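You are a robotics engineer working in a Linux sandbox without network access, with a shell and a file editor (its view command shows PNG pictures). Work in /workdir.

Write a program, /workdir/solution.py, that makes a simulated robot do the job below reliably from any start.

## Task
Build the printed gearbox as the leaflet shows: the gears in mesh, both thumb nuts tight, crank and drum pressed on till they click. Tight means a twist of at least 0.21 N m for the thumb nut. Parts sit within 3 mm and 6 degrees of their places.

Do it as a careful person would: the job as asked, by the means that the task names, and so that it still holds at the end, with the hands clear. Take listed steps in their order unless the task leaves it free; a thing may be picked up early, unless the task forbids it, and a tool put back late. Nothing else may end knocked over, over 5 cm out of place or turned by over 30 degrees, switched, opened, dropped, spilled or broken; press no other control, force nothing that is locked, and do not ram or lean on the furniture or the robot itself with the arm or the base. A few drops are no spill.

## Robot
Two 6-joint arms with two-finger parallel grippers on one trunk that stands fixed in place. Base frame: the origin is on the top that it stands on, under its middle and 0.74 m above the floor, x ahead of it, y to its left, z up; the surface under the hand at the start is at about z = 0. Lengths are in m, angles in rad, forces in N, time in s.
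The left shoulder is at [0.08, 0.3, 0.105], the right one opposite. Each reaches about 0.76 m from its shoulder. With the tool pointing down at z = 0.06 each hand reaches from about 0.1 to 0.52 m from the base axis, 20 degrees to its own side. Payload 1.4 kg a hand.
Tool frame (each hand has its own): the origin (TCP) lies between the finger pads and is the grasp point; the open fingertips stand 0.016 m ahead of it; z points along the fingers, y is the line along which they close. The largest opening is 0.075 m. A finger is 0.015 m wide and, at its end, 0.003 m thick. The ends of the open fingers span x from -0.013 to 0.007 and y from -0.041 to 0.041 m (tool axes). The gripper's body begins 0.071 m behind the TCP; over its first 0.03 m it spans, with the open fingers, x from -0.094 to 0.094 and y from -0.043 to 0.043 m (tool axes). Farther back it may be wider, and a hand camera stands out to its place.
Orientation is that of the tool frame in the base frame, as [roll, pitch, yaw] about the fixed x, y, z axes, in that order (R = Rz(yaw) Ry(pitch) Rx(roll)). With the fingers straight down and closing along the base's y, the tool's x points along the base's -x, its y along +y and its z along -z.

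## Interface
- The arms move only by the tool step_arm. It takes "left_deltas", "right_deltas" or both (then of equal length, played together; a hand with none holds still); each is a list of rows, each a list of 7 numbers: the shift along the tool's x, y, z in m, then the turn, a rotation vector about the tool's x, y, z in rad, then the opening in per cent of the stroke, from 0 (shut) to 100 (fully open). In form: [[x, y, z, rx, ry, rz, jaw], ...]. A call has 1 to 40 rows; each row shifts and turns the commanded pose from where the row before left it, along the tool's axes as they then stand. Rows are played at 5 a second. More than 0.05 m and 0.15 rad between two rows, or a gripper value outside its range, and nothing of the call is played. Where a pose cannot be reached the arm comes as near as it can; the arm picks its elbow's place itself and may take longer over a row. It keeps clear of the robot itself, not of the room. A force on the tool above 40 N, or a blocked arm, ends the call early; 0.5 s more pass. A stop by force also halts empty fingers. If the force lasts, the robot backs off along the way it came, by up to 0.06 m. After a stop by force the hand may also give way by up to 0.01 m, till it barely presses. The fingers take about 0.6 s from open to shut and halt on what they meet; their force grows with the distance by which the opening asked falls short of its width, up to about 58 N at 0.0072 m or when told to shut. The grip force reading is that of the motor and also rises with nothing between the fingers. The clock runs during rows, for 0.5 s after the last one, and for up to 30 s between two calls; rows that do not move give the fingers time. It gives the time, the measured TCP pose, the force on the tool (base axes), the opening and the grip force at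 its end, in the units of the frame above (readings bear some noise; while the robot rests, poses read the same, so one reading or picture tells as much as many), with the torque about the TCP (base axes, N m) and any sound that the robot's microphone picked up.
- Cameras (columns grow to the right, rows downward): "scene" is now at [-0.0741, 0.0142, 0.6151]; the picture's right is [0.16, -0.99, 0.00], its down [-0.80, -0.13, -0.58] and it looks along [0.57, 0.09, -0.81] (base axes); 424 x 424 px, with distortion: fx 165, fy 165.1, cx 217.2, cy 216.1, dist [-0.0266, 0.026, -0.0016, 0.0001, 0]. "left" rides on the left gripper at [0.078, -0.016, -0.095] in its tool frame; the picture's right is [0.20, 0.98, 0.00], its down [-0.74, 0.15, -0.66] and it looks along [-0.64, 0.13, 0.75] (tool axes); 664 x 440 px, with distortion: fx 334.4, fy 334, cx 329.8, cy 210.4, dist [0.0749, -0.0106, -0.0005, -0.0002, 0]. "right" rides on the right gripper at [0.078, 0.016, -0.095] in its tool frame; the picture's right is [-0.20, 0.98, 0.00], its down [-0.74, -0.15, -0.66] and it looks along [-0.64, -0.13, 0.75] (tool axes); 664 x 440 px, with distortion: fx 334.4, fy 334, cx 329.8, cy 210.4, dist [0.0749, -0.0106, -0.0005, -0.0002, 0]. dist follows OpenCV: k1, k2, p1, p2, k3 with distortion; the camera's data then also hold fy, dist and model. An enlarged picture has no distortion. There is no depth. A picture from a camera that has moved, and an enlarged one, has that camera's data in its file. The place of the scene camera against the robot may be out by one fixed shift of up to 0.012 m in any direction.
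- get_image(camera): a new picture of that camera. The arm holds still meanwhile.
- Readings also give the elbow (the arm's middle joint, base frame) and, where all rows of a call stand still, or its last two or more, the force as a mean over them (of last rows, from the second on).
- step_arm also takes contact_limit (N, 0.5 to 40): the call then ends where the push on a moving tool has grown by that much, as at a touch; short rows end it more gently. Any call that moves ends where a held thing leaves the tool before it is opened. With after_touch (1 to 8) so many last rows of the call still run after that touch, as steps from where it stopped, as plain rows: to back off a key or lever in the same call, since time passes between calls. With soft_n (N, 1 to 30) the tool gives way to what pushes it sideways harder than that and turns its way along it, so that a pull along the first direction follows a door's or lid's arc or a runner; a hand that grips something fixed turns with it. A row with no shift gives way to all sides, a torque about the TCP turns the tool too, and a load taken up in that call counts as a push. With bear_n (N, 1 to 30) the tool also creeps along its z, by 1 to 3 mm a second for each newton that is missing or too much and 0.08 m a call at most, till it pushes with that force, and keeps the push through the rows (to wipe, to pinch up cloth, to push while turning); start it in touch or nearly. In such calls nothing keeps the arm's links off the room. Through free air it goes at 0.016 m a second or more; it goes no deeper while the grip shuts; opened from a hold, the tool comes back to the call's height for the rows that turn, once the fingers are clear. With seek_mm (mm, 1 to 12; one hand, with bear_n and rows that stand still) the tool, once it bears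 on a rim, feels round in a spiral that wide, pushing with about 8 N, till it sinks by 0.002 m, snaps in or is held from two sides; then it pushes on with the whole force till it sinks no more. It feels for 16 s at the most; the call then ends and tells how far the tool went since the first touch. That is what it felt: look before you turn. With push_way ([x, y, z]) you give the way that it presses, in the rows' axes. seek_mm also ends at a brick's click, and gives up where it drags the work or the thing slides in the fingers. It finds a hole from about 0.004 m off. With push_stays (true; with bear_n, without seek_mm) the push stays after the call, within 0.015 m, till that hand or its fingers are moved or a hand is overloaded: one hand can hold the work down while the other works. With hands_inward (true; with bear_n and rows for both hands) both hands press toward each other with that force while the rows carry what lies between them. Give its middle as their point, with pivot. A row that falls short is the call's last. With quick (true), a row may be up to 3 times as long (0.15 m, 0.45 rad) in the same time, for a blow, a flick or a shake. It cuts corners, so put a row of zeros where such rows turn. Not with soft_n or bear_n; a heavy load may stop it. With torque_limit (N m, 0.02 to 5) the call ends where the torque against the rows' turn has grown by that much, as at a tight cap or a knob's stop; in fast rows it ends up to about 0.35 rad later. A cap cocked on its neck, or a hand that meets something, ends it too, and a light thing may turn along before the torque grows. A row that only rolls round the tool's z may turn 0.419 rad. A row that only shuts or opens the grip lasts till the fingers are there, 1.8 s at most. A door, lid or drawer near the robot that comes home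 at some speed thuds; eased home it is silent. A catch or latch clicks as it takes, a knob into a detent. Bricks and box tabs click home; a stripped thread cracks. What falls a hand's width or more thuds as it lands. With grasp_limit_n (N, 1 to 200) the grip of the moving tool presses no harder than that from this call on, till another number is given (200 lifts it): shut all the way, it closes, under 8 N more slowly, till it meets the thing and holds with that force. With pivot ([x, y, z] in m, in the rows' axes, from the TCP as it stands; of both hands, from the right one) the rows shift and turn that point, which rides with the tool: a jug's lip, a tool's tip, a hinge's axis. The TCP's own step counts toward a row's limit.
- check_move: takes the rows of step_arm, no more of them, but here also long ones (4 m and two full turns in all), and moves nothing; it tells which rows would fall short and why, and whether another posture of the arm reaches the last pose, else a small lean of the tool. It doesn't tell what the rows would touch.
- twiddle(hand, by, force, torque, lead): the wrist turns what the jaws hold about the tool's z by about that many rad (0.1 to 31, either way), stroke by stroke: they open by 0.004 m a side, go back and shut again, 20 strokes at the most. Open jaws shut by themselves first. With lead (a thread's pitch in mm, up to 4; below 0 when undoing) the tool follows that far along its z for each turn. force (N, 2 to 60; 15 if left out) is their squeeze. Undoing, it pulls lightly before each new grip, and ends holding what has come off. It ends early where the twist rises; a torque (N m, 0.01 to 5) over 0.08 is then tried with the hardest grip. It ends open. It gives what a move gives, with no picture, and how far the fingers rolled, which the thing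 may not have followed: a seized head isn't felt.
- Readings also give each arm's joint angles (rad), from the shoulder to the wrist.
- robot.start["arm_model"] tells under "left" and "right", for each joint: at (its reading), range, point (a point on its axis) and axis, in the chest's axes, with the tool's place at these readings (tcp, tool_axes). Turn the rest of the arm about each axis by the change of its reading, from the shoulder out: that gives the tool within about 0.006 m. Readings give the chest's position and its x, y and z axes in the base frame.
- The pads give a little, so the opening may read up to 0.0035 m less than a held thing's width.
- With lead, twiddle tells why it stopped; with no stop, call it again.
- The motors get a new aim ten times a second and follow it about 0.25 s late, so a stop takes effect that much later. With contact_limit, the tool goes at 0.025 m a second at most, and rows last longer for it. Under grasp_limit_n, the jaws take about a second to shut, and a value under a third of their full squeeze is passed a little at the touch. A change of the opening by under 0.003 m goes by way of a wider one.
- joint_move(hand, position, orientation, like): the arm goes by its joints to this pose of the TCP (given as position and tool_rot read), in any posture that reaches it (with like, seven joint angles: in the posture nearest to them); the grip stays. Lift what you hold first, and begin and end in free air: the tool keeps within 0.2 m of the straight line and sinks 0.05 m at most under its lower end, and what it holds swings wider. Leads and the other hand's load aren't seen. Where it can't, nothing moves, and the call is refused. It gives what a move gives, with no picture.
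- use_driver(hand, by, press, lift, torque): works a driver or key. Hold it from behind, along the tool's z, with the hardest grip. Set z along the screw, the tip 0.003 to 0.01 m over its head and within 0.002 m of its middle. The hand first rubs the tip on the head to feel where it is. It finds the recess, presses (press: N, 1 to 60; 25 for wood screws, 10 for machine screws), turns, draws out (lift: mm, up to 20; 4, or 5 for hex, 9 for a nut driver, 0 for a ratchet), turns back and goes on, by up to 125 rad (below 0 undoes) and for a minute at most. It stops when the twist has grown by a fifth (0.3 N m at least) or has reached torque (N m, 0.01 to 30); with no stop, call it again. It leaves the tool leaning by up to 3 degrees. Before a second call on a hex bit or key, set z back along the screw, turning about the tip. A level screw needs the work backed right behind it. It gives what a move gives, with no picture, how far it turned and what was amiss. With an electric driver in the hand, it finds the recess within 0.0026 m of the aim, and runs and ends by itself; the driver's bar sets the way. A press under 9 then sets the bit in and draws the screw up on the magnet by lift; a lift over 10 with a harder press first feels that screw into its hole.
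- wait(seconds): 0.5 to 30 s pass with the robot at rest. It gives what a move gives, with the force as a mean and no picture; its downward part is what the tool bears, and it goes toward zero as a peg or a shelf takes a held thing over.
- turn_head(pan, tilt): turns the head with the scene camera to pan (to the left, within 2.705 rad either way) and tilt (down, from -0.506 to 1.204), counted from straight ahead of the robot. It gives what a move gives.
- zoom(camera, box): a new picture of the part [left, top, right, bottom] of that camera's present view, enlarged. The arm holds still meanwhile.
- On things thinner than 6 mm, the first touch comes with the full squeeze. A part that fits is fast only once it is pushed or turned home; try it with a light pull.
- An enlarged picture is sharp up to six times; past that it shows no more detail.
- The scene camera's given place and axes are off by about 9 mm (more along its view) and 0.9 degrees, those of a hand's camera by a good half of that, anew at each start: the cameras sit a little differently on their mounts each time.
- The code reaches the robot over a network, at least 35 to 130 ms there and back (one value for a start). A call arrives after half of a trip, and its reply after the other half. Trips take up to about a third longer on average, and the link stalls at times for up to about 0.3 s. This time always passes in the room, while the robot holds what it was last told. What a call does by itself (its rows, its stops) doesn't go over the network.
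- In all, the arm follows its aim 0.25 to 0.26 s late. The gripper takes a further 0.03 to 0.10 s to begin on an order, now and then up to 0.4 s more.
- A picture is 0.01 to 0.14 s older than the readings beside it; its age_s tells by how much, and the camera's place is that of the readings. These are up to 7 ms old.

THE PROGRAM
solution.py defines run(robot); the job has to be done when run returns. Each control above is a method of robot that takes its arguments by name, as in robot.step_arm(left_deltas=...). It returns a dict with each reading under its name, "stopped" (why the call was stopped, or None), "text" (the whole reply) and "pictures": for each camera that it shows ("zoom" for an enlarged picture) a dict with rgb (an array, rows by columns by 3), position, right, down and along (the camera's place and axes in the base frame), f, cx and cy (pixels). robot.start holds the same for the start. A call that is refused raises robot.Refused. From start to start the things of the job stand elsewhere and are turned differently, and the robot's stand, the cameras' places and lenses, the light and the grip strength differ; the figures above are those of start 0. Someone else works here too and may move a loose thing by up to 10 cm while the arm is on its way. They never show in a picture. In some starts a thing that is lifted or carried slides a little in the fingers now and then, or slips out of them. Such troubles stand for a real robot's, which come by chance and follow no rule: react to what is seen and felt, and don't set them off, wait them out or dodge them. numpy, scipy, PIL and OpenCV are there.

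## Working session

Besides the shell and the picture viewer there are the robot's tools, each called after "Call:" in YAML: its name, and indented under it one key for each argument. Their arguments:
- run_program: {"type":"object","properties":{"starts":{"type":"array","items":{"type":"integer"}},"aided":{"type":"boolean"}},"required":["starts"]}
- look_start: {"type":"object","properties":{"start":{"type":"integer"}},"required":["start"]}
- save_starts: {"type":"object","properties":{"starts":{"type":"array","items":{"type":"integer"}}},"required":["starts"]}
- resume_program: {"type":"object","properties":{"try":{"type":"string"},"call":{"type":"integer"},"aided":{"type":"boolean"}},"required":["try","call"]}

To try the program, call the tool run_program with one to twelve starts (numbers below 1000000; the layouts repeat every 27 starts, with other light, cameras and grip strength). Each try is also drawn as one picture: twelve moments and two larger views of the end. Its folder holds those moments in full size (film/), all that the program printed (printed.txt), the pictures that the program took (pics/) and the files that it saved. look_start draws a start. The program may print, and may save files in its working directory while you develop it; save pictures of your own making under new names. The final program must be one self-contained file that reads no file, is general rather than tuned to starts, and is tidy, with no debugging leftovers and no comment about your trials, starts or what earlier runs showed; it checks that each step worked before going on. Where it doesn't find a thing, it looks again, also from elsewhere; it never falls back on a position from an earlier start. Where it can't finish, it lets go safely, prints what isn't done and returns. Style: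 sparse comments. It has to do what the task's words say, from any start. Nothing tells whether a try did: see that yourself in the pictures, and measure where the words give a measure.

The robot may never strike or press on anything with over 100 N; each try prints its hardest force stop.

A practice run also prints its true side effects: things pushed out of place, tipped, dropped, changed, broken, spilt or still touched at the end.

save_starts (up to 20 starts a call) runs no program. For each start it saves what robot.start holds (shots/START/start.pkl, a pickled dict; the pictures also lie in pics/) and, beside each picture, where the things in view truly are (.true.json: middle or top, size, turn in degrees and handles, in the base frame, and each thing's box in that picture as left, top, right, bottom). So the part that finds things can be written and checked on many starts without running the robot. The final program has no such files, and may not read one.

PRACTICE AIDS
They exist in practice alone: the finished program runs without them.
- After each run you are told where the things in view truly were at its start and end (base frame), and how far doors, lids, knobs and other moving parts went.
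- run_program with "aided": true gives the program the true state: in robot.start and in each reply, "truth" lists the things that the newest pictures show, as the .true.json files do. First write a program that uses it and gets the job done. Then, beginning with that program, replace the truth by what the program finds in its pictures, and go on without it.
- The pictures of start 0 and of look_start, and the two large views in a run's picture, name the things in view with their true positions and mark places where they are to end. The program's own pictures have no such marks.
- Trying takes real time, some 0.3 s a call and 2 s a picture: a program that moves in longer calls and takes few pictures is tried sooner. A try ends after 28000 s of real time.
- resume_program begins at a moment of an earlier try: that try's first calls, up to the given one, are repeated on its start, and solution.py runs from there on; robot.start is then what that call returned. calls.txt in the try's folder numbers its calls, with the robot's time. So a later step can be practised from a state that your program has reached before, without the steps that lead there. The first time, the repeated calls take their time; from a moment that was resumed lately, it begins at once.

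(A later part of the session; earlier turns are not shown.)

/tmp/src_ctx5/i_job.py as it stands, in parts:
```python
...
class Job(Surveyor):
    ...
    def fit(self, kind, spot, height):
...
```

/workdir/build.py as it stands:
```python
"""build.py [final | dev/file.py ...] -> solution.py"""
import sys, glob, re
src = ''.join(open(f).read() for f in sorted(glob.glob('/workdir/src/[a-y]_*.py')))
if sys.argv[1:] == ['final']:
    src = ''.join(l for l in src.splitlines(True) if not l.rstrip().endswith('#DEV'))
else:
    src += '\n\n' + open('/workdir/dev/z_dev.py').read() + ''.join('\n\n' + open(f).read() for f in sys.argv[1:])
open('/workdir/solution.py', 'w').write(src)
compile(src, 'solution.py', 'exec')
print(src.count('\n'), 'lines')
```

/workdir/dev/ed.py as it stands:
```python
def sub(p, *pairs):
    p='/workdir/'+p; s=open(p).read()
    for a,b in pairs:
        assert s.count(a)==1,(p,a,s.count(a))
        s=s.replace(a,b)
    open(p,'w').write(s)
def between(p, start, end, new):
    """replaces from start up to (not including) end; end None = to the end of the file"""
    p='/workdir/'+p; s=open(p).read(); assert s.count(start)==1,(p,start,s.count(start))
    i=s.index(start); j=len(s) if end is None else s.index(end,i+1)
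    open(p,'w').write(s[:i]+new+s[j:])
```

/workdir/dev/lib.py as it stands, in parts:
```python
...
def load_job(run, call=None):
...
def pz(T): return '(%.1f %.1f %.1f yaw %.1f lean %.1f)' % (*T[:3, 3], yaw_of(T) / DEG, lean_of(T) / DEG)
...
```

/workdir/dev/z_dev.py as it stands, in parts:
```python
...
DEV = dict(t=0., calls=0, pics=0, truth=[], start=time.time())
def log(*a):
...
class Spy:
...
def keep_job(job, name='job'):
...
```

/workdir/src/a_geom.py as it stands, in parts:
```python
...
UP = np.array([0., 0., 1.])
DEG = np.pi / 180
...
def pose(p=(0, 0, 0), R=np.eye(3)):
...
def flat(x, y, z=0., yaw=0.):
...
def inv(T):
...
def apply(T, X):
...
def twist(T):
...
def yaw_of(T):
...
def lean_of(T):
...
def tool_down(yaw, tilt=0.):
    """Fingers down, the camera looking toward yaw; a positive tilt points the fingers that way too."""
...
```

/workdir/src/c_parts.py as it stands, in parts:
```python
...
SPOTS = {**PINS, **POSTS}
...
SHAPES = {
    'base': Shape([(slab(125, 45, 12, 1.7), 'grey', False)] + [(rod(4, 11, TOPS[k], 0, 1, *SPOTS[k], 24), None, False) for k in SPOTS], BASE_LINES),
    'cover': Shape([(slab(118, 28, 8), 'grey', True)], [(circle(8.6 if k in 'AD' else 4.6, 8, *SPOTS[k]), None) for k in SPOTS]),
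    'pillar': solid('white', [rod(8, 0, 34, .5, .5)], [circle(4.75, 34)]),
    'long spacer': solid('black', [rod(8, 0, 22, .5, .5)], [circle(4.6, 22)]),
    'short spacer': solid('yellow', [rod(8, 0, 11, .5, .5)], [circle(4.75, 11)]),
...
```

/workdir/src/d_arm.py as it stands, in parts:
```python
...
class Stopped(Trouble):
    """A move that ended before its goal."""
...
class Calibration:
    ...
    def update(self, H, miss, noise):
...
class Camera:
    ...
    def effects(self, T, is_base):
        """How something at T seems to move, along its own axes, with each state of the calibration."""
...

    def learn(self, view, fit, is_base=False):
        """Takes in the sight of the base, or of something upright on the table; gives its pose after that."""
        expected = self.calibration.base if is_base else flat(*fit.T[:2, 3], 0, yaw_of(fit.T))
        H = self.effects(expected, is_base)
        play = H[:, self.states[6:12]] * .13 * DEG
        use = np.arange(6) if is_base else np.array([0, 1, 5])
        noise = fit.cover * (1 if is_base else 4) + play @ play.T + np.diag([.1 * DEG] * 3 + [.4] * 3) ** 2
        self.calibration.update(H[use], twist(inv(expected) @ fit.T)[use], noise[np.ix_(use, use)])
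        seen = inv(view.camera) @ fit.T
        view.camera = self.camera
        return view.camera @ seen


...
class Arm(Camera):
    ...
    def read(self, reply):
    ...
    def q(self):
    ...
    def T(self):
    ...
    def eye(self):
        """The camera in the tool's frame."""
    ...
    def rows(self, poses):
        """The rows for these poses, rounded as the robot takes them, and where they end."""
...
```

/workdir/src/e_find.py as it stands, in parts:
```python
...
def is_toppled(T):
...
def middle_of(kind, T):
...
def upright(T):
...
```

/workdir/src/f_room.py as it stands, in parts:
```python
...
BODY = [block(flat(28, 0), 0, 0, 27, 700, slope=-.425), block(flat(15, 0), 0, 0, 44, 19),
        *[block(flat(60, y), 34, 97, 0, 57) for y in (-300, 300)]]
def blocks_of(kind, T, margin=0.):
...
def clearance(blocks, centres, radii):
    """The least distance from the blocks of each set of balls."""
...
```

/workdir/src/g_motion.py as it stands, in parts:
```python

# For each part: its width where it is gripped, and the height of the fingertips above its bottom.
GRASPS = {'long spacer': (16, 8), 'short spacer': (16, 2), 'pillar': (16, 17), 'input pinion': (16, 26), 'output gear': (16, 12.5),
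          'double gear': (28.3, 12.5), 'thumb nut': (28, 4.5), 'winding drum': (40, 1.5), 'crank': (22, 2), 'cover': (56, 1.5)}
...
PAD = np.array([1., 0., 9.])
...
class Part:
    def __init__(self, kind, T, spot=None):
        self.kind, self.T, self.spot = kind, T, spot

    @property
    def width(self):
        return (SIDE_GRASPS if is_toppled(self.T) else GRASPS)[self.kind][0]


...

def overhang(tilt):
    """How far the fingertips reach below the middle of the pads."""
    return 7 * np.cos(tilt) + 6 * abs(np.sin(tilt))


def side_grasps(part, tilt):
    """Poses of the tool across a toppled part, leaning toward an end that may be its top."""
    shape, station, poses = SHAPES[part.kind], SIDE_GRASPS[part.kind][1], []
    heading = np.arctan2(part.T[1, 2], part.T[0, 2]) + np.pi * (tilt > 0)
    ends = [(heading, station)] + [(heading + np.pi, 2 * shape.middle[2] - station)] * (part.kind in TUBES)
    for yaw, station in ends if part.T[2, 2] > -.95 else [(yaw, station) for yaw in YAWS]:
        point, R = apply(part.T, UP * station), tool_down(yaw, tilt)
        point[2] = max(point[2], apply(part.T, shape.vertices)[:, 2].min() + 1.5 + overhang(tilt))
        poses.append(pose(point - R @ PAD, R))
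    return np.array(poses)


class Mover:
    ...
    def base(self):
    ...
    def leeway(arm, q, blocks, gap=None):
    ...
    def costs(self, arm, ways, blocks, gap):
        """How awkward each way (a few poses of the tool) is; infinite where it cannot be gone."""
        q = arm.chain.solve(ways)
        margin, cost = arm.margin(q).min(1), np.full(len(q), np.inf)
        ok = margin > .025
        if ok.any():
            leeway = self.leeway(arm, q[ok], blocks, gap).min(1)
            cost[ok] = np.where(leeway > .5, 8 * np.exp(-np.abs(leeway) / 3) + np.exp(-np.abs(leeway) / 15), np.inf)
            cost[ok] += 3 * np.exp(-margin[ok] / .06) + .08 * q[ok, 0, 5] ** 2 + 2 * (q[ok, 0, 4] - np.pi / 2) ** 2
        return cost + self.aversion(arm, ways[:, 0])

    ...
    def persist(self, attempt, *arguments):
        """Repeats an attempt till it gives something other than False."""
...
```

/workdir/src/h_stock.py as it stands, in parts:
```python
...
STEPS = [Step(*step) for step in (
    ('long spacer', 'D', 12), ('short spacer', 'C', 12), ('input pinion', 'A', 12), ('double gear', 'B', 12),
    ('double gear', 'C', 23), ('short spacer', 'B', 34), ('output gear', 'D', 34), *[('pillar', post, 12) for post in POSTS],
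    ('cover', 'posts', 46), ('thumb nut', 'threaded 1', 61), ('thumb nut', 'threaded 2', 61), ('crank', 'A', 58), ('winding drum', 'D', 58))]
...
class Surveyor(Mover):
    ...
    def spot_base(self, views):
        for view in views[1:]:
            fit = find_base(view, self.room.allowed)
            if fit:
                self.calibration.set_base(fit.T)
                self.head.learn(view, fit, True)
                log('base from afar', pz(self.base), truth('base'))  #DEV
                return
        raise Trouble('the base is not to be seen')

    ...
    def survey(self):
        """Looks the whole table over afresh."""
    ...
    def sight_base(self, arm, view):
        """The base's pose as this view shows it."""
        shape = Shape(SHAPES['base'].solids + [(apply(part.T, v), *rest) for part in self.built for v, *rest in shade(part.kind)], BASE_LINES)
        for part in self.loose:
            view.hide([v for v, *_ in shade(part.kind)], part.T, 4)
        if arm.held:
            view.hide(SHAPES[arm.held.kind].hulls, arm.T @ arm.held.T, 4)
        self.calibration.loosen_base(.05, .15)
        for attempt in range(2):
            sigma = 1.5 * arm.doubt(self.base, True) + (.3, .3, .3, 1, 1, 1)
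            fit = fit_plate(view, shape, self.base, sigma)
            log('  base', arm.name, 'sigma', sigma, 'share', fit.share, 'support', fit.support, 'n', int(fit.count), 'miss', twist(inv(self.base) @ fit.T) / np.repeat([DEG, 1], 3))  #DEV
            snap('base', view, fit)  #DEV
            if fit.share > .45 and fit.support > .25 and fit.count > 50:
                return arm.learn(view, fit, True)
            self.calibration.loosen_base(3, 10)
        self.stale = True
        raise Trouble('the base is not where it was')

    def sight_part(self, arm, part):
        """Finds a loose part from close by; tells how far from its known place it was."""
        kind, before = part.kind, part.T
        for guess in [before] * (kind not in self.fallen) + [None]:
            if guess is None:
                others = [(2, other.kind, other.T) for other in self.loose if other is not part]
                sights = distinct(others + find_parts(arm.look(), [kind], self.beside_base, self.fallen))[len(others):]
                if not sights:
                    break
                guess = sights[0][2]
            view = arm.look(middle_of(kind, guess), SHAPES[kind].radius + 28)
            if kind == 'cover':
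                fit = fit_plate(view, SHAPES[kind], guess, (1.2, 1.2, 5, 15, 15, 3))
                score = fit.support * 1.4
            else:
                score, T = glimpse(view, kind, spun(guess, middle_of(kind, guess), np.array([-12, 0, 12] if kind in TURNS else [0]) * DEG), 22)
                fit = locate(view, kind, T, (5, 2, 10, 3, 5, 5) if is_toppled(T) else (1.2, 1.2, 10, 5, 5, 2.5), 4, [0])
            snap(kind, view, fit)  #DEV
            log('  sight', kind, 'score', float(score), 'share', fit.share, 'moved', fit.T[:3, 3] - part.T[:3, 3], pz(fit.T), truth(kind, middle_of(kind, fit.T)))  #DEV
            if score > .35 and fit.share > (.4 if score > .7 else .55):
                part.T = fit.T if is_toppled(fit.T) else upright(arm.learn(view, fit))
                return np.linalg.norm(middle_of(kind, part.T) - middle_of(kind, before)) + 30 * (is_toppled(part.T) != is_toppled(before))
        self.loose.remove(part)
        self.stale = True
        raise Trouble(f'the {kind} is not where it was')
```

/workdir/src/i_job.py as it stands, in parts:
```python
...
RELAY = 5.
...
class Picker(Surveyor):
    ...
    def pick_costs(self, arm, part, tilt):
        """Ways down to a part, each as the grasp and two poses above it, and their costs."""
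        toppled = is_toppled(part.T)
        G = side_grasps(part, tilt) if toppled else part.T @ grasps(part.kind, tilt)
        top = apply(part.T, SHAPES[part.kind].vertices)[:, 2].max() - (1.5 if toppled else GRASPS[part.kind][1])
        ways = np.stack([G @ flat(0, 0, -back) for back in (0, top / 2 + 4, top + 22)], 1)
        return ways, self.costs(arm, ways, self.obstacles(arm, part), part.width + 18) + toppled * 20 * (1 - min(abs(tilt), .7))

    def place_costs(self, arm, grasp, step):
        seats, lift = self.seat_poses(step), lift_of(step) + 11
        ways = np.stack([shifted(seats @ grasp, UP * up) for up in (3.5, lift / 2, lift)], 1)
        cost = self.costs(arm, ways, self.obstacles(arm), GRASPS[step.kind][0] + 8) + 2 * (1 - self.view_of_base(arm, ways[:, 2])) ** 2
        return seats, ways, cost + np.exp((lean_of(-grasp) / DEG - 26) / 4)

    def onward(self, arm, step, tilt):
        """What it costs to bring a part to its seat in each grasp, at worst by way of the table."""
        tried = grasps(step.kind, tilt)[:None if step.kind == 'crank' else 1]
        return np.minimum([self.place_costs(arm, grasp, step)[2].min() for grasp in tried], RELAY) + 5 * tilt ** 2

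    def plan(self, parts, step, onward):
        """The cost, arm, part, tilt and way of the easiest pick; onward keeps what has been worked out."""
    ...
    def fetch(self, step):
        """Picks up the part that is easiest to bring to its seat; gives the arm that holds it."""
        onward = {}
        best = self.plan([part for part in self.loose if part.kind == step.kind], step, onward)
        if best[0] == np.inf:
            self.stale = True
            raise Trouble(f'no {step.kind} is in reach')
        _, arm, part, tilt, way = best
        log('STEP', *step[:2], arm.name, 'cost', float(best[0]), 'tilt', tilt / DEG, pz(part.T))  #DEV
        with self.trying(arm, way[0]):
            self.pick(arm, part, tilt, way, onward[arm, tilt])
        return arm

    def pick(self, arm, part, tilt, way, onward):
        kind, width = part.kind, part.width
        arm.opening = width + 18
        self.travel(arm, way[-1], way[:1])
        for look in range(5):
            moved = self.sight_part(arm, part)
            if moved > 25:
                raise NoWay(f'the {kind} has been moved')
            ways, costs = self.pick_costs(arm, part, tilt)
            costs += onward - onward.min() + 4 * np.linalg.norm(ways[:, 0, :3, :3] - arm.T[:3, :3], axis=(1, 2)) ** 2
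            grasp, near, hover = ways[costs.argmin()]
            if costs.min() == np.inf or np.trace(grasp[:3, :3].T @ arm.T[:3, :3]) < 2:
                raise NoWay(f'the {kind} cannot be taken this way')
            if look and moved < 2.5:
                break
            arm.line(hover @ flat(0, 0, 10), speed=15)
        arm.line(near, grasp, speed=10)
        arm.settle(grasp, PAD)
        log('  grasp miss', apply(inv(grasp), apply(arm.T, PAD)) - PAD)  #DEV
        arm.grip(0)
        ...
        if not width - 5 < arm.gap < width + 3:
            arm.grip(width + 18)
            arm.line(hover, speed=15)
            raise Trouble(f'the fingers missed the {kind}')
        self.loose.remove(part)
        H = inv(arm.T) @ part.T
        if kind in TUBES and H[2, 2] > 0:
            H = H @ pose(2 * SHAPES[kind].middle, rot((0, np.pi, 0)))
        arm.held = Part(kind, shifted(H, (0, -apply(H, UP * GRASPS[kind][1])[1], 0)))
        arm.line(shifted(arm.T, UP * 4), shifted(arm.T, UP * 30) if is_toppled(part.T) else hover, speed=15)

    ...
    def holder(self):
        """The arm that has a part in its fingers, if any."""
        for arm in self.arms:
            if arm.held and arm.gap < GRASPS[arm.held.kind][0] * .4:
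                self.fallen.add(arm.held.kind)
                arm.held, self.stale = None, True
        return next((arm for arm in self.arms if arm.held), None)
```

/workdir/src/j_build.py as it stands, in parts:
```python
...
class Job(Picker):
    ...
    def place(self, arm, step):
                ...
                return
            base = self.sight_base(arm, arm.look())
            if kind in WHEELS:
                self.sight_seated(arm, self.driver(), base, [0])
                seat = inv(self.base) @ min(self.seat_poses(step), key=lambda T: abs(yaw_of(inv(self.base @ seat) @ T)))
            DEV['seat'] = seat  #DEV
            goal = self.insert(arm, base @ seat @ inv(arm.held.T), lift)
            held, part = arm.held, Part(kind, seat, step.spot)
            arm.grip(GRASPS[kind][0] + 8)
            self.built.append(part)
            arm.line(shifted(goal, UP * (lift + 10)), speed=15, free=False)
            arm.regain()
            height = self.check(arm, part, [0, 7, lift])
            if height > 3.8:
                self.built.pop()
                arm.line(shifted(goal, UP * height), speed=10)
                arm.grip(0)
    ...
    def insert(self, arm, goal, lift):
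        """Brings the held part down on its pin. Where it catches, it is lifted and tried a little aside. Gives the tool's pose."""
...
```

```bash
cd /workdir && sed -n '/STEP thumb nut threaded 2/,/TIGHTEN threaded 2/p' runs/032_start1/log.txt | grep -v -e '  travel' -e '  base' -e '  lower' -e stock | cut -c1-170 | head -20; grep -e 'from afar' -e 'stock pillar' -e '  true' runs/032_start1/log.txt | sed 's/true.*truth//' | cut -c1-140 | head -22
```

```text
[512 821s] STEP thumb nut threaded 2 right cost 0.83 tilt 8.00 (93.5 -145.1 5.3 yaw -6.2 lean 0.0)
[517 831s]   sight thumb nut score 0.00 share 0.03 moved [-0.3 -0.3 -0. ] (93.2 -145.4 5.3 yaw 4.1 lean 0.0) truth [ 151. -210.    7.] err [-57.8  64.6   5.3] yaw 106.0 t
[519 831s]   sight thumb nut score 0.95 share 0.87 moved [ 65.3 -61.4  -5.1] (158.8 -206.5 0.2 yaw 10.7 lean 0.4) truth [ 151. -210.    7.] err [7.8 3.5 0.2] yaw 106.0 ti
[519 831s] TROUBLE NoWay('the thumb nut has been moved') 
[519 831s] STEP thumb nut threaded 2 right cost 0.89 tilt 0.00 (158.7 -206.5 0.2 yaw 10.7 lean 0.0)
[522 836s]   sight thumb nut score 0.93 share 0.88 moved [-1.8 -0.3 -0.2] (156.9 -206.8 -0.0 yaw 10.8 lean 0.4) truth [ 151. -210.    7.] err [ 5.9  3.2 -0. ] yaw 106.0 t
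[524 837s]   sight thumb nut score 0.94 share 0.84 moved [-1.   0.1  0.1] (155.9 -206.7 0.1 yaw 10.9 lean 0.3) truth [ 151. -210.    7.] err [4.9 3.4 0.1] yaw 106.0 tilt 
[526 840s]   grasp miss [ 0.  -0.7 -0.6]
[527 842s]   gap 26.30 of 28
[531 848s]   held thumb nut share 0.75 n 162 support 0.27 moved [-0.4  0.1 -0.1 -1.1  0.2 -0.2] lean 0.20 truth [350. -91.  85.] err [ 0.2 12.2 -0.7] yaw -173.0 tilt 1
[538 856s]   over [ 0.1 -0.5  7.8] aim [0. 0. 0.] 0.00
[539 856s]   true truth [350. -89.  76.] err [-0.5 12.6  0.4] yaw -173.0 tilt 0 truth [333.  17.  33.] err [-5.9 10.9  1. ] yaw -90.0 tilt 0
[544 861s]   seated thumb nut share 0.79 n 169 off [ 0.   0.1 -0.2  0.7  0.3  1.4] yawsd 0.25 truth [349. -88.  68.] err [ 0.4 10.7 -1.1] yaw -173.0 tilt 0
[544 861s] TIGHTEN threaded 2 right cost 2.38 arc 234 tilt 8.00
[12 8s] base from afar (340.3 15.9 0.0 yaw -91.3 lean 0.0) truth [332.  17.  33.] yaw -90.0 tilt 0
[32 48s]   stock pillar 0.83 (617.7 -143.5 0.0 yaw -1.1 lean 0.0) truth [ 616. -148.   17.] err [1.7 4.5 0. ] yaw -19.0 tilt 0
[32 48s]   stock pillar 0.81 (418.9 -245.3 0.0 yaw -1.7 lean 0.0) truth [ 415. -246.   17.] err [3.9 0.7 0. ] yaw -179.0 tilt 0
[32 48s]   stock pillar 0.73 (215.0 82.0 0.0 yaw -0.5 lean 0.0) truth [218.  81.  17.] err [-3.  1.  0.] yaw -164.0 tilt 0
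[32 48s]   stock pillar 0.66 (243.5 -146.6 0.0 yaw 0.1 lean 0.0) truth [ 242. -146.   17.] err [ 1.5 -0.6  0. ] yaw -123.0 tilt 0
[52 103s]    [332.  17.  33.] err [ 1.   4.3 -0.5] yaw -90.0 tilt 0
[80 141s]    [332.  17.  33.] err [-2.   7.2 -0.6] yaw -90.0 tilt 0
[106 174s]    [332.  17.  33.] err [-1.6  9.6 -1.5] yaw -90.0 tilt 0
[141 217s]    [332.  17.  33.] err [-0.9  6.9 -0.3] yaw -90.0 tilt 0
[169 255s]    [332.  17.  33.] err [-0.1  7.3  0.4] yaw -90.0 tilt 0
[197 288s]    [332.  17.  33.] err [-1.8  7.  -1. ] yaw -90.0 tilt 0
[220 317s]    [332.  17.  33.] err [-3.3  9.8 -0.5] yaw -90.0 tilt 0
[243 344s]    [332.  17.  33.] err [-5.8 11.1 -0.8] yaw -90.0 tilt 0
[272 386s]    [332.  17.  33.] err [-6.2 11.8 -2.3] yaw -90.0 tilt 0
[299 422s]    [332.  17.  33.] err [-4.8  9.5 -0.3] yaw -90.0 tilt 0
[343 484s]    [332.  17.  33.] err [-4.5 10.9  0.1] yaw -90.0 tilt 0
[370 527s]    [332.  17.  33.] err [-3.2 10.4  0.8] yaw -90.0 tilt 0
[421 594s]    [332.  17.  33.] err [-3.3 10.8  2.4] yaw -90.0 tilt 0
[539 856s]    [333.  17.  33.] err [-5.9 10.9  1. ] yaw -90.0 tilt 0
[621 1078s]    [333.  17.  33.] err [-6.8 10.7  0.4] yaw -90.0 tilt 0
[648 1114s]    [333.  17.  33.] err [-6.5 11.4  0.1] yaw -90.0 tilt 0
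```

```bash
cd /workdir/dev && cat > t14.py <<'E'
from lib import *
from collections import defaultdict
rel=defaultdict(list)
for run in sorted(glob.glob('/workdir/runs/03[02]_start*')):
    run=run.split('/')[-1]
    if run in ('030_start1','030_start5','030_start8','030_start13'): continue
    try: job=load_job(run,0)
    except Exception as e: print(run,e); continue
    W=job.room.walls
    b=job.base[:3,3]
    d=lambda k,p: float(clearance([W[k]],p[None,None],0)[0]+5) if k<len(W) else np.nan
    far=lambda k,p: apply(inv(flat(*W[k][:2],0,W[k][2])),p)
    print(run,'base',b[:2].round(0),'leftwall %.0f'%(-far(0,b)[1]-500),'back %.0f'%(-far(1,b)[0]-500),'leaflet', (-far(2,b)[:2]-(100,225)).round(0) if len(W)>2 else None, 'near:',[(p.kind,k,round(d(k,p.T[:3,3]))) for p in job.loose for k in range(3) if d(k,p.T[:3,3])<90])
    for p in job.loose: rel[p.kind].append(p.T[:2,3]-b[:2])
for k,v in rel.items(): print(k,len(v),np.min(v,0).round(0),np.max(v,0).round(0))
E
python3 t14.py
```

```text
030_start0 base [309.  66.] leftwall 380 back 442 leaflet [200. -71.] near: [('cover', 2, 80), ('thumb nut', 2, 85)]
030_start10 base [296.  20.] leftwall 417 back 443 leaflet [233. -89.] near: [('winding drum', 0, 87), ('double gear', 0, 54), ('double gear', 2, 68), ('cover', 2, 66), ('input pinion', 0, 76)]
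030_start11 base [322.  43.] leftwall 406 back 427 leaflet [220. -84.] near: [('crank', 2, 77), ('output gear', 0, 56), ('pillar', 2, 44)]
030_start2 base [332.  82.] leftwall 369 back 421 leaflet [ 210. -119.] near: [('cover', 2, 74), ('double gear', 0, 56), ('double gear', 0, 73), ('input pinion', 2, 50)]
030_start3 base [313. 156.] leftwall 386 back 440 leaflet [234. -95.] near: [('long spacer', 2, 44), ('crank', 2, 42), ('double gear', 0, 51), ('pillar', 2, 37)]
030_start4 base [334.  34.] leftwall 405 back 415 leaflet [ 208. -191.] near: [('cover', 2, 78), ('pillar', 2, 86)]
030_start6 base [395.  56.] leftwall 390 back 343 leaflet [142. -97.] near: [('winding drum', 0, 70), ('double gear', 2, 85), ('output gear', 0, 70), ('pillar', 2, 68)]
030_start9 base [287. 112.] leftwall 379 back 406 leaflet [ 197. -123.] near: [('pillar', 2, 24)]
032_start1 base [331.  19.] leftwall 427 back 415 leaflet [208. -58.] near: [('winding drum', 0, 48), ('input pinion', 0, 84)]
032_start13 base [198. 164.] leftwall 378 back 444 leaflet [232. -81.] near: [('crank', 2, 54), ('thumb nut', 2, 72), ('long spacer', 2, 34), ('double gear', 0, 68), ('pillar', 2, 61)]
032_start5 base [284.  79.] leftwall 414 back 409 leaflet [203. -70.] near: [('cover', 2, 82), ('winding drum', 2, 46), ('thumb nut', 2, 78), ('double gear', 0, 45), ('crank', 0, 67)]
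032_start8 base [325. 182.] leftwall 361 back 428 leaflet [203. -96.] near: [('cover', 2, 71), ('input pinion', 0, 54)]
winding drum 12 [-221.   94.] [156. 378.]
cover 12 [-231. -182.] [168.  49.]
thumb nut 24 [-241. -382.] [260. -26.]
long spacer 12 [-236. -330.] [196.  62.]
output gear 12 [-201.  -65.] [126. 349.]
double gear 24 [-210.  -70.] [167. 369.]
crank 12 [-136. -187.] [191. 347.]
pillar 48 [-263. -376.] [295. 140.]
short spacer 24 [-251. -328.] [213.   2.]
input pinion 12 [-223.  -28.] [158. 343.]
```

```bash
cd /workdir/dev && cat > t15.py <<'E'
# offline feasibility of hard picks on random layouts: t15.py seed count
from lib import *
seed,count=map(int,sys.argv[1:3]); rng=np.random.default_rng(seed)
runs=['030_start%d'%s for s in (0,2,3,4,6,9,10,11)]+['032_start%d'%s for s in (1,5,8,13)]
LEFT=('double gear','output gear','input pinion','crank','winding drum')
R={k:np.ptp(SHAPES[k].vertices[:,1])/2 for k in SHAPES}; R['crank']=20
out=[]
for n in range(count):
    run=runs[rng.integers(12)]; job=load_job(run,0); job.fallen=set(); job.shunned=[]; job.built=[]
    for arm in job.arms: arm.held=None
    cover=[p for p in job.loose if p.kind=='cover']; job.loose=list(cover); b=job.base[:2,3]
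    for kind in [s.kind for s in STEPS if s.kind!='cover']:
        while True:
            p=b+(rng.uniform((-225,100),(190,400)) if kind in LEFT else rng.uniform((-265,-385),(295,60)))
            if kind in LEFT and rng.random()<.3: p[1]=b[1]+rng.uniform(300,400)
            T=flat(*p,0,rng.uniform(0,6.3)); m=middle_of(kind,T)*(1,1,0)+UP; c=lambda B: clearance(B,m[None,None],0)[0]
            if c(job.room.walls[:2])+5<max(42,R[kind]+16) or c(job.room.walls[2:])+5<R[kind]+16 or p[1]<-260 or p[0]<-30 or p[0]>620: continue
            if c(BODY[1:])<R[kind]+14 or c(blocks_of('base',job.base)+sum([blocks_of(q.kind,q.T) for q in job.loose],[]))<R[kind]+24: continue
            break
        job.loose.append(Part(kind,T))
    for step in STEPS:
        parts=[p for p in job.loose if p.kind==step.kind]
        hard=lambda p: min(clearance(job.room.walls,p.T[None,None,:3,3]+UP,0)[0]-70,clearance(BODY,p.T[None,None,:3,3]+UP,0)[0]-60)
        p=max(parts,key=hard)
        if hard(p)<0 and step.kind!='cover':
            t=time.time(); best=job.plan([p],step,{}); t=time.time()-t
            loose=job.loose; free=best[0]
            if best[0]>12: job.loose=[p]; free=job.plan([p],step,{})[0]; job.loose=loose
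            w=[clearance([W],p.T[None,None,:3,3]+UP,0)[0]+5 for W in job.room.walls]
            out.append((best[0],free))
            if best[0]>12: print(run,step.kind,pz(p.T),'walls',np.round(w),'body %.0f'%clearance(BODY,p.T[None,None,:3,3]+UP,0)[0],'cost %.1f free %.1f'%(best[0],free),'tilt',round(best[3]/DEG) if len(best)>1 else '', '%.1fs'%t,flush=True)
        job.loose.remove(p); job.built.append(Part(step.kind,flat(*SPOTS.get(step.spot,(0,0)),step.height),step.spot))
out=np.array(out); print('layouts',count,'hard picks',len(out),'inf',np.isinf(out).sum(0),'>25',(out>25).sum(0),'>15',(out>15).sum(0))
E
(timeout 550 python3 t15.py 1 30 > /tmp/t15a.txt &  timeout 550 python3 t15.py 2 30 > /tmp/t15b.txt; wait); cat /tmp/t15a.txt /tmp/t15b.txt | cut -c1-170
```

```text
032_start5 short spacer (557.8 -18.2 0.0 yaw 100.6 lean 0.0) walls [95. 95. 29.] body 90 cost inf free inf tilt  1.0s
032_start5 winding drum (90.4 440.6 0.0 yaw 166.3 lean 0.0) walls [52. 95. 95.] body 44 cost inf free inf tilt  1.1s
032_start8 short spacer (593.6 42.1 0.0 yaw 55.4 lean 0.0) walls [95. 95. 33.] body 90 cost inf free inf tilt  1.1s
032_start8 crank (403.9 508.4 0.0 yaw -128.4 lean 0.0) walls [35. 95. 95.] body 90 cost inf free inf tilt  1.3s
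030_start3 crank (107.6 436.5 0.0 yaw 89.0 lean 0.0) walls [95. 95. 95.] body 42 cost inf free inf tilt  1.4s
032_start5 crank (60.5 448.1 0.0 yaw -125.6 lean 0.0) walls [44. 95. 95.] body 51 cost inf free inf tilt  1.5s
030_start3 crank (142.1 338.5 0.0 yaw -21.8 lean 0.0) walls [95. 95. 95.] body 48 cost inf free inf tilt  0.9s
layouts 30 hard picks 119 inf [7 7] >25 [7 7] >15 [7 7]
030_start10 winding drum (128.2 359.4 0.0 yaw 84.5 lean 0.0) walls [79. 95. 95.] body 34 cost inf free inf tilt  1.1s
032_start13 crank (-5.1 327.4 0.0 yaw -124.4 lean 0.0) walls [95. 95. 95.] body 31 cost inf free inf tilt  0.8s
030_start11 pillar (611.3 -61.7 0.0 yaw -42.2 lean 0.0) walls [95. 95. 25.] body 90 cost 16.7 free 16.7 tilt 48 0.8s
030_start11 short spacer (604.9 -75.7 0.0 yaw -81.5 lean 0.0) walls [95. 95. 39.] body 90 cost inf free inf tilt  1.3s
030_start0 crank (138.8 290.6 0.0 yaw -11.9 lean 0.0) walls [95. 95. 95.] body 45 cost inf free inf tilt  1.3s
032_start8 crank (148.1 469.4 0.0 yaw 0.3 lean 0.0) walls [73. 95. 95.] body 90 cost inf free inf tilt  1.4s
030_start9 crank (148.4 335.3 0.0 yaw 130.2 lean 0.0) walls [95. 95. 95.] body 54 cost inf free inf tilt  1.1s
030_start9 winding drum (74.2 438.9 0.0 yaw 0.6 lean 0.0) walls [53. 95. 95.] body 42 cost inf free inf tilt  1.3s
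030_start11 crank (477.4 410.9 0.0 yaw -159.4 lean 0.0) walls [39. 95. 60.] body 90 cost inf free inf tilt  1.2s
032_start1 crank (195.4 397.9 0.0 yaw 23.7 lean 0.0) walls [47. 95. 95.] body 90 cost inf free inf tilt  1.2s
032_start5 crank (425.8 447.0 0.0 yaw -165.6 lean 0.0) walls [47. 95. 60.] body 90 cost inf free inf tilt  1.1s
layouts 30 hard picks 127 inf [10 10] >25 [10 10] >15 [11 11]
```

```bash
cd /workdir/dev && cat > e1.py <<'E'
from ed import *
between('src/g_motion.py', "# For each part: its width", "PAD = ", '''# How a part is gripped: its width there, the height of the fingertips above its bottom, the offset along its x, and the yaws.
Hold = namedtuple('Hold', 'width height x yaws', defaults=(0., np.arange(0, 360, 12)))
HOLDS = {'long spacer': Hold(16, 8), 'short spacer': Hold(16, 2), 'pillar': Hold(16, 17), 'input pinion': Hold(16, 26),
         'output gear': Hold(16, 12.5), 'double gear': Hold(28.3, 12.5, 0, np.arange(9, 360, 36)), 'thumb nut': Hold(28, 4.5),
         'winding drum': Hold(40, 1.5), 'crank': Hold(22, 2, 0, [0, 150, 165, 180, 195, 210]), 'cover': Hold(56, 1.5, 0, [0, 180])}
# Holds of a steeply tilted hand, which serve only to bring a part out of a tight place.
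STEEP_HOLDS = {'crank': Hold(14, 19, 27.7), 'winding drum': Hold(40, 10), 'double gear': Hold(28.3, 12.5, 0, np.arange(9, 360, 12))}
STEEP = 28 * DEG
# For a toppled part, the height is how far from its bottom it is gripped.
SIDE_HOLDS = {'pillar': Hold(16, 25), 'long spacer': Hold(16, 14), 'short spacer': Hold(16, 10), 'winding drum': Hold(40, 11),
              'thumb nut': Hold(28, 11), 'input pinion': Hold(16, 37), 'output gear': Hold(54, 10), 'double gear': Hold(54, 10)}
YAWS = np.arange(0, 360, 12) * DEG
TILTS = np.array([0, 8, -10, 16, -20, 24, -32, 32, 37, -38, 42, -44, 48]) * DEG
''')
between('src/g_motion.py', "    @property\n    def width", "def overhang", '''    def hold(self, tilt):
        return SIDE_HOLDS[self.kind] if is_toppled(self.T) else hold_of(self.kind, tilt)


def hold_of(kind, tilt):
    return (STEEP_HOLDS if abs(tilt) > STEEP else HOLDS).get(kind, HOLDS[kind])


def grasps(kind, tilt):
    """Poses of the tool in the part's frame."""
    hold = hold_of(kind, tilt)
    R = tool_down(np.array(hold.yaws)[:, None] * DEG, tilt)
    return pose((hold.x, 0, hold.height + overhang(tilt)) - R @ PAD, R)


''')
sub('src/g_motion.py',
 ("SIDE_GRASPS[part.kind][1], []", "SIDE_HOLDS[part.kind].height, []"),
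 ("np.where(leeway > .5, 8 * np.exp(-np.abs(leeway) / 3) + np.exp(-np.abs(leeway) / 15), np.inf)", "np.where(leeway > -4.5, 8 * np.exp(-leeway / 3) + np.exp(-leeway / 15), np.inf)"),
 ("leeway = self.leeway(arm, q[ok], blocks, gap).min(1)", "leeway = np.maximum(self.leeway(arm, q[ok], blocks, gap).min(1), -5)"))
sub('src/i_job.py',
 ("        toppled = is_toppled(part.T)\n", "        toppled, hold = is_toppled(part.T), part.hold(tilt)\n"),
 ("(1.5 if toppled else GRASPS[part.kind][1])", "(1.5 if toppled else hold.height)"),
 ("part.width + 18) + toppled", "hold.width + 18) + toppled"),
 ("GRASPS[step.kind][0] + 8) + 2", "HOLDS[step.kind].width + 8) + 2"),
 ("        return seats, ways, cost + np.exp((lean_of(-grasp) / DEG - 26) / 4)\n",
  "        tilt = lean_of(-grasp)\n        return seats, ways, cost + np.exp((tilt / DEG - 26) / 4) + 2 * RELAY * (tilt > STEEP and step.kind in STEEP_HOLDS)\n"),
 ("[:None if step.kind == 'crank' else 1]", "[:None if step.kind == 'crank' and abs(tilt) < STEEP else 1]"),
 ("        _, arm, part, tilt, way = best\n", "        cost, arm, part, tilt, way = best\n"),
 ("            self.pick(arm, part, tilt, way, onward[arm, tilt])\n", "            self.pick(arm, part, tilt, way, onward[arm, tilt] - cost)\n"),
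 ("""    def pick(self, arm, part, tilt, way, onward):
        kind, width = part.kind, part.width
""", """    def pick(self, arm, part, tilt, way, balance):
        \"\"\"balance, added to the costs of the ways, tells how much worse they are than was planned.\"\"\"
        kind, (width, height, x, _) = part.kind, part.hold(tilt)
"""),
 ("costs += onward - onward.min() + 4 * np.linalg", "costs += balance + 4 * np.linalg"),
 ("if costs.min() == np.inf or np.trace", "if costs.min() > 8 or np.trace"),
 ("-apply(H, UP * GRASPS[kind][1])[1]", "-apply(H, (x, 0, height))[1]"),
 ("arm.gap < GRASPS[arm.held.kind][0] * .4", "arm.gap < 8"))
sub('src/j_build.py', ("GRASPS[kind][0] + 8", "HOLDS[kind].width + 8"))
# tie the hands' frame to the places that the scene camera gave
between('src/d_arm.py', "    def learn(self", "        seen = inv", '''    def learn(self, view, fit, place=None):
        """Takes in the sight of the base, or of something upright on the table near a place; gives its pose after that."""
        is_base = place is None
        expected = self.calibration.base if is_base else flat(*place[:2], 0, yaw_of(fit.T))
        H = self.effects(expected, is_base)
        play = H[:, self.states[6:12]] * .13 * DEG
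        doubt = np.array([.1 * DEG] * 3 + [.4] * 3 if is_base else [.1 * DEG, .1 * DEG, 1e3, 5, 5, .4])
        noise = fit.cover * (1 if is_base else 4) + play @ play.T + np.diag(doubt ** 2)
        self.calibration.update(H, twist(inv(expected) @ fit.T), noise)
''')
sub('src/h_stock.py', ("self.head.learn(view, fit, True)", "self.head.learn(view, fit)"), ("return arm.learn(view, fit, True)", "return arm.learn(view, fit)"),
 ("                part.T = fit.T if is_toppled(fit.T) else upright(arm.learn(view, fit))\n",
  "                place = (before if np.linalg.norm((fit.T - before)[:3, 3]) < 25 else fit.T)[:3, 3]\n                part.T = fit.T if is_toppled(fit.T) else upright(arm.learn(view, fit, place))\n"))
E
python3 e1.py && grep -n 'GRASPS\|\.width' ../src/*.py | cut -c1-140; (timeout 550 python3 t15.py 1 30 > /tmp/t15a.txt &  timeout 550 python3 t15.py 2 30 > /tmp/t15b.txt; wait); cat /tmp/t15a.txt /tmp/t15b.txt | cut -c1-170
```

```text
../src/i_job.py:32:        return ways, self.costs(arm, ways, self.obstacles(arm, part), hold.width + 18) + toppled * 20 * (1 - min(abs(tilt
../src/i_job.py:37:        cost = self.costs(arm, ways, self.obstacles(arm), HOLDS[step.kind].width + 8) + 2 * (1 - self.view_of_base(arm, w
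../src/j_build.py:38:            arm.grip(HOLDS[kind].width + 8)
032_start5 short spacer (557.8 -18.2 0.0 yaw 100.6 lean 0.0) walls [95. 95. 29.] body 90 cost 16.7 free 16.7 tilt -38 1.2s
032_start5 winding drum (90.4 440.6 0.0 yaw 166.3 lean 0.0) walls [52. 95. 95.] body 44 cost 23.8 free 23.8 tilt -32 1.2s
030_start4 crank (148.0 304.6 0.0 yaw -149.6 lean 0.0) walls [95. 95. 95.] body 54 cost 19.0 free 19.0 tilt -32 0.9s
032_start8 short spacer (593.6 42.1 0.0 yaw 55.4 lean 0.0) walls [95. 95. 33.] body 90 cost inf free inf tilt  0.8s
032_start5 crank (60.5 448.1 0.0 yaw -125.6 lean 0.0) walls [44. 95. 95.] body 51 cost 35.9 free 35.9 tilt 37 1.0s
layouts 30 hard picks 119 inf [1 1] >25 [2 2] >15 [5 5]
030_start11 pillar (611.3 -61.7 0.0 yaw -42.2 lean 0.0) walls [95. 95. 25.] body 90 cost 16.7 free 16.7 tilt 48 0.8s
030_start11 short spacer (604.9 -75.7 0.0 yaw -81.5 lean 0.0) walls [95. 95. 39.] body 90 cost 23.4 free 10.6 tilt 42 1.0s
030_start9 winding drum (74.2 438.9 0.0 yaw 0.6 lean 0.0) walls [53. 95. 95.] body 42 cost 34.2 free 34.2 tilt -20 1.5s
layouts 30 hard picks 127 inf [0 0] >25 [1 1] >15 [3 2]
```

```bash
cd /workdir && python3 - <<'E'
import sys; sys.path.insert(0,'dev')
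from ed import *
sub('src/i_job.py', ("if costs.min() > 8 or np.trace(grasp[:3, :3].T @ arm.T[:3, :3]) < 2:", "if costs.min() > 8:"))
E
grep -A14 'STEP input pinion' runs/030_start13/log.txt | head -22 | cut -c1-260; echo; grep -h -e '  held' runs/03[02]_start*/log.txt | awk '{s=$0; sub(/.*moved \[/,"",s); sub(/\].*/,"",s); split(s,a," "); if (a[1]^2+a[2]^2>9 || a[4]^2+a[5]^2+a[6]^2>10) print}' | cut -c1-170
```

```text
[75 130s] STEP input pinion A left cost 3.48 tilt -20.00 (-24.4 301.6 0.0 yaw 2.8 lean 0.0)
[76 130s]   travel left stops 4 lack 3.34
[78 139s]   sight input pinion score 0.59 share 0.96 moved [-2.7  2.   1.3] (-27.2 303.6 1.3 yaw 3.9 lean 0.3) truth [-21. 303.  28.] err [-6.1  0.5  1.3] yaw 4.0 tilt 0
[80 141s]   sight input pinion score 0.59 share 0.94 moved [-0.2  0.2  0.4] (-27.4 304.0 1.5 yaw 3.7 lean 0.1) truth [-21. 303.  28.] err [-6.3  1.   1.5] yaw 4.0 tilt 0
[81 143s]   grasp miss [ 0.3 -0.6 -0.7]
[82 144s]   gap 14.80 of 16
[84 146s]   travel left stops 3 lack 0.00
[85 150s]    < step_arm {} stopped in row 16 (left hand): the held thing left the tool; the commanded pose is now the measured one heard: thud
[85 150s] TROUBLE Stopped('stopped in row 16 (left hand): the held thing left the tool; the commanded pose is now the measured one')
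[87 151s]   travel left stops 2 lack 0.00
[89 157s]   travel right stops 2 lack 0.00
[100 159s]   stock winding drum 0.92 (339.0 366.0 0.0 yaw 2.0 lean 0.0) truth [343. 366.   9.] err [-4.  0.  0.] yaw 24.0 tilt 0
[100 159s]   stock cover 0.92 (305.1 186.4 0.0 yaw 86.2 lean 0.0) truth [309. 187.   4.] err [-3.9 -0.6 -0. ] yaw -94.0 tilt 0
[100 159s]   stock thumb nut 0.91 (452.0 7.2 0.0 yaw 0.1 lean 0.0) truth [455.   8.   7.] err [-3.  -0.8  0. ] yaw -10.0 tilt 0
[100 159s]   stock crank 0.90 (380.0 422.1 0.0 yaw 82.7 lean 0.0) truth [385. 434.  15.] err [-3.4 -0.   0. ] yaw 82.0 tilt 0

[213 307s]   held pillar share 0.80 n 71 support 0.46 moved [-0.8 -1.   0.2  1.3 -3.3  2.1] lean 1.21 truth [299. 140.  96.] err [2.8 6.7 1.3] yaw 129.0 tilt 1
[335 469s]   held cover share 0.91 n 156 support 0.68 moved [-0.  -4.4  0.2  0.2 -0.4  1. ] lean 4.76 truth [262.  36.  82.] err [4.4 5.3 2.3] yaw -86.0 tilt 5
[366 594s]   held pillar share 1.00 n 81 support 0.35 moved [-0.1 -0.2 -0.   2.6  2.2  2.3] lean 0.49 truth [305. 158.  47.] err [-7.4  1.3  4.4] yaw 143.0 tilt 1
[162 257s]   held short spacer share 0.90 n 84 support 0.51 moved [ 0.7  1.8  0.7  1.4 -2.6  1.5] lean 2.65 truth [291. 128.  69.] err [ 0.6 -0.3  1.8] yaw 146.0 tilt 1
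```

```bash
cd /workdir && cat > dev/x17.py <<'E'
class Recovered(Exception): pass
RNG = np.random.default_rng()
class DropJob(Job):
    drop = False
    def driver(self): return Part('input pinion', np.eye(4))
    def sight_seated(self, *a): return 0
    def insert(self, arm, goal, lift): raise Recovered
    def travel(self, arm, goal, then=()):
        if not (self.drop and arm.held): return super().travel(arm, goal, then)
        kind = arm.held.kind
        def play(poses, **options):
            del arm.play
            n = max(int(len(poses) * RNG.uniform(*DEV.get('range', (.15, .8)))), 1)
            rows, arm.command = arm.rows(poses[:n + 2])
            for r in rows[n:]: r[6] = min(100., (arm.gap + 8) / .75)
            arm.read(self.robot.step_arm(**{arm.name + '_deltas': rows}))
            arm.play([arm.command]); self.drop = False
            log('DROPPED', kind, 'at', pz(arm.T))
            raise Stopped('dropped')
        arm.play = play
        try: return super().travel(arm, goal, then)
        finally: arm.__dict__.pop('play', None)
def run(robot):
    robot = Spy(robot); job = DropJob(robot); DEV['job'], DEV['aided'] = job, False
    job.persist(job.begin)
    kinds = list(dict.fromkeys(s.kind for s in STEPS)); RNG.shuffle(kinds); res = []
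    for kind in kinds:
        if kind == 'cover': continue
        step = next(s for s in STEPS if s.kind == kind); job.drop = True
        others = [p for p in job.loose if p.kind == kind]
        def attempt():
            arm = job.holder()
            if job.stale:
                job.survey(); keep_job(job)
                for t in DEV['truth']:
                    if t['name'] == kind and t.get('tilt'): log('TRUTH', t['name'], t['centre'], 'yaw', t['yaw'], 'tilt', t['tilt'])
            if not arm and not job.drop:
                # only the dropped one counts
                hidden = [p for p in job.loose if p.kind == kind and any(np.linalg.norm((p.T - o.T)[:2, 3]) < 12 for o in others if o is not DEV.get('taken'))]
                plan = job.plan; job.plan = lambda parts, *a: plan([p for p in parts if p not in hidden], *a)
            try:
                arm = arm or job.fetch(step)
            finally: job.__dict__.pop('plan', None)
            if job.drop: DEV['taken'] = next((o for o in others if o not in job.loose), None)
            job.place(arm, step)
            return False
        try: job.persist(attempt)
        except Recovered: res.append(kind + ' OK'); log('RECOVERED', kind)
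        except Trouble as t: res.append(kind + ' FAILED ' + str(t)); log('LOST', kind, t)
        try:
            if job.holder(): job.persist(job.set_down, job.holder(), step)
        except Trouble as t: log('cannot set down', t); break
        job.shunned = []
    log('RESULT', res)
E
python3 build.py dev/x17.py
```

```text
1947 lines
```

Call:
run_program:
  starts: [0,4,7]
  aided: true

```text
start 0: the program ran to its end; ended at 5066 s after 2311 calls; force stops 0; side effects: none; picture: runs/033_start0/film.png
truly, at the start (base frame, m): gearbox base middle [0.308, 0.067, 0.033], turned -85.0 degrees; pillar middle [0.174, -0.022, 0.017], turned 95.0 degrees; pillar middle [0.492, -0.255, 0.017], turned 125.0 degrees; pillar middle [0.276, -0.111, 0.017], turned -2.0 degrees; pillar middle [0.343, -0.207, 0.017], turned 146.0 degrees; short spacer middle [0.208, -0.254, 0.006], turned 43.0 degrees; long spacer middle [0.387, -0.148, 0.011], turned 50.0 degrees; double gear middle [0.205, 0.237, 0.011], turned -8.0 degrees; double gear middle [0.098, 0.067, 0.011], turned 64.0 degrees; output gear middle [0.227, 0.329, 0.017], turned -158.0 degrees; gearbox cover middle [0.43, 0.08, 0.004], turned 81.0 degrees; thumb nut middle [0.568, -0.228, 0.007], turned 61.0 degrees; thumb nut middle [0.523, -0.107, 0.007], turned -130.0 degrees; crank middle [0.281, 0.263, 0.015], turned 4.0 degrees; winding drum middle [0.414, 0.249, 0.009], turned 68.0 degrees; burnt hot end middle [0.435, -0.365, 0.007], turned -90.0 degrees
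truly, at the end (base frame, m): gearbox base middle [0.308, 0.067, 0.033], turned -85.0 degrees; pillar middle [0.306, 0.099, 0.019], turned 112.0 degrees; pillar middle [0.492, -0.255, 0.017], turned 125.0 degrees; pillar middle [0.276, -0.111, 0.017], turned -2.0 degrees; pillar middle [0.343, -0.207, 0.017], turned 146.0 degrees; long spacer middle [0.361, -0.305, 0.011], turned -5.0 degrees; double gear middle [0.202, 0.238, 0.011], turned -12.0 degrees; double gear middle [0.364, 0.318, 0.027], turned -62.0 degrees; input pinion middle [0.187, 0.047, 0.028], turned -116.0 degrees; output gear middle [0.344, 0.106, 0.022], turned -177.0 degrees; gearbox cover middle [0.43, 0.08, 0.004], turned 81.0 degrees; thumb nut middle [0.396, 0.086, 0.011], turned 91.0 degrees; thumb nut middle [0.523, -0.107, 0.007], turned -130.0 degrees; crank middle [0.242, 0.202, 0.009], turned -131.0 degrees; winding drum middle [0.141, -0.038, 0.009], turned 133.0 degrees; gearbox leaflet middle [0.61, 0.191, 0.133], turned -95.0 degrees

start 4: the program ran to its end; ended at 1946 s after 938 calls; force stops 0; side effects: none; picture: runs/033_start4/film.png
truly, at the start (base frame, m): gearbox base middle [0.328, 0.04, 0.033], turned -84.0 degrees; pillar middle [0.478, -0.211, 0.017], turned 126.0 degrees; pillar middle [0.154, -0.032, 0.017], turned -119.0 degrees; pillar middle [0.067, -0.083, 0.017], turned 66.0 degrees; pillar middle [0.124, -0.196, 0.017], turned 93.0 degrees; long spacer middle [0.304, -0.125, 0.011], turned 65.0 degrees; double gear middle [0.211, -0.013, 0.011], turned -94.0 degrees; double gear middle [0.271, 0.346, 0.011], turned -170.0 degrees; input pinion middle [0.224, 0.162, 0.028], turned -36.0 degrees; output gear middle [0.324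, 0.261, 0.017], turned -92.0 degrees; gearbox cover middle [0.459, 0.09, 0.004], turned -87.0 degrees; thumb nut middle [0.149, 0.012, 0.007], turned -96.0 degrees; thumb nut middle [0.365, -0.174, 0.007], turned -129.0 degrees; crank middle [0.193, 0.075, 0.015], turned -104.0 degrees; winding drum middle [0.436, 0.263, 0.009], turned 24.0 degrees; burnt hot end middle [0.435, -0.365, 0.007], turned -90.0 degrees
truly, at the end (base frame, m): gearbox base middle [0.328, 0.04, 0.033], turned -84.0 degrees; pillar middle [0.478, -0.211, 0.017], turned 126.0 degrees; pillar middle [0.154, -0.032, 0.017], turned -119.0 degrees; pillar middle [0.094, 0.043, 0.017], turned -16.0 degrees; pillar middle [0.124, -0.196, 0.017], turned 93.0 degrees; short spacer middle [0.278, -0.153, 0.006], turned 63.0 degrees; short spacer middle [0.241, -0.232, 0.006], turned -91.0 degrees; long spacer middle [0.363, -0.291, 0.011], turned 140.0 degrees; double gear middle [0.211, -0.013, 0.011], turned -94.0 degrees; double gear middle [0.346, 0.325, 0.011], turned 178.0 degrees; input pinion middle [0.249, 0.242, 0.028], turned -59.0 degrees; output gear middle [0.382, 0.134, 0.024], turned -171.0 degrees; gearbox cover middle [0.458, 0.09, 0.004], turned -87.0 degrees; thumb nut middle [0.369, 0.226, 0.007], turned -62.0 degrees; thumb nut middle [0.365, -0.174, 0.007], turned -129.0 degrees; crank middle [0.134, 0.101, 0.015], turned -119.0 degrees

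start 7: the program ran to its end; ended at 4718 s after 2258 calls; force stops 1, the hardest at 40 N; side effects: none; picture: runs/033_start7/film.png
truly, at the start (base frame, m): gearbox base middle [0.334, 0.058, 0.033], turned -88.0 degrees; pillar middle [0.164, -0.028, 0.017], turned 106.0 degrees; pillar middle [0.191, -0.132, 0.017], turned 108.0 degrees; pillar middle [0.387, -0.307, 0.017], turned -79.0 degrees; pillar middle [0.422, -0.288, 0.017], turned 174.0 degrees; short spacer middle [0.446, -0.241, 0.006], turned 68.0 degrees; short spacer middle [0.505, -0.15, 0.006], turned -2.0 degrees; long spacer middle [0.443, -0.104, 0.011], turned -162.0 degrees; double gear middle [0.215, 0.123, 0.011], turned -81.0 degrees; double gear middle [0.281, 0.256, 0.011], turned 166.0 degrees; input pinion middle [0.201, 0.048, 0.028], turned 120.0 degrees; output gear middle [0.427, 0.251, 0.017], turned -172.0 degrees; gearbox cover middle [0.456, 0.061, 0.004], turned -94.0 degrees; thumb nut middle [0.234, -0.161, 0.007], turned 0.0 degrees; thumb nut middle [0.376, -0.135, 0.007], turned -57.0 degrees; crank middle [0.357, 0.249, 0.015], turned -119.0 degrees
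truly, at the end (base frame, m): gearbox base middle [0.334, 0.058, 0.033], turned -88.0 degrees; pillar middle [0.119, -0.032, 0.017], turned 105.0 degrees; pillar middle [0.192, -0.133, 0.017], turned 108.0 degrees; pillar middle [0.387, -0.307, 0.017], turned -79.0 degrees; pillar middle [0.422, -0.288, 0.017], turned 174.0 degrees; double gear middle [0.046, 0.131, 0.011], turned -28.0 degrees; output gear middle [0.121, 0.049, 0.017], turned -130.0 degrees; gearbox cover middle [0.456, 0.061, 0.004], turned -94.0 degrees; thumb nut middle [0.234, -0.161, 0.007], turned 0.0 degrees; thumb nut middle [0.376, -0.135, 0.007], turned -57.0 degrees; crank middle [0.346, 0.13, 0.027], turned -100.0 degrees; winding drum middle [0.397, 0.121, 0.015], turned 97.0 degrees; new hot end middle [0.305, -0.33, 0.007], turned -90.0 degrees; print head stand middle [0.315, -0.475, 0.026], turned -90.0 degrees; burnt hot end middle [0.435, -0.365, 0.007], turned -90.0 degrees
```

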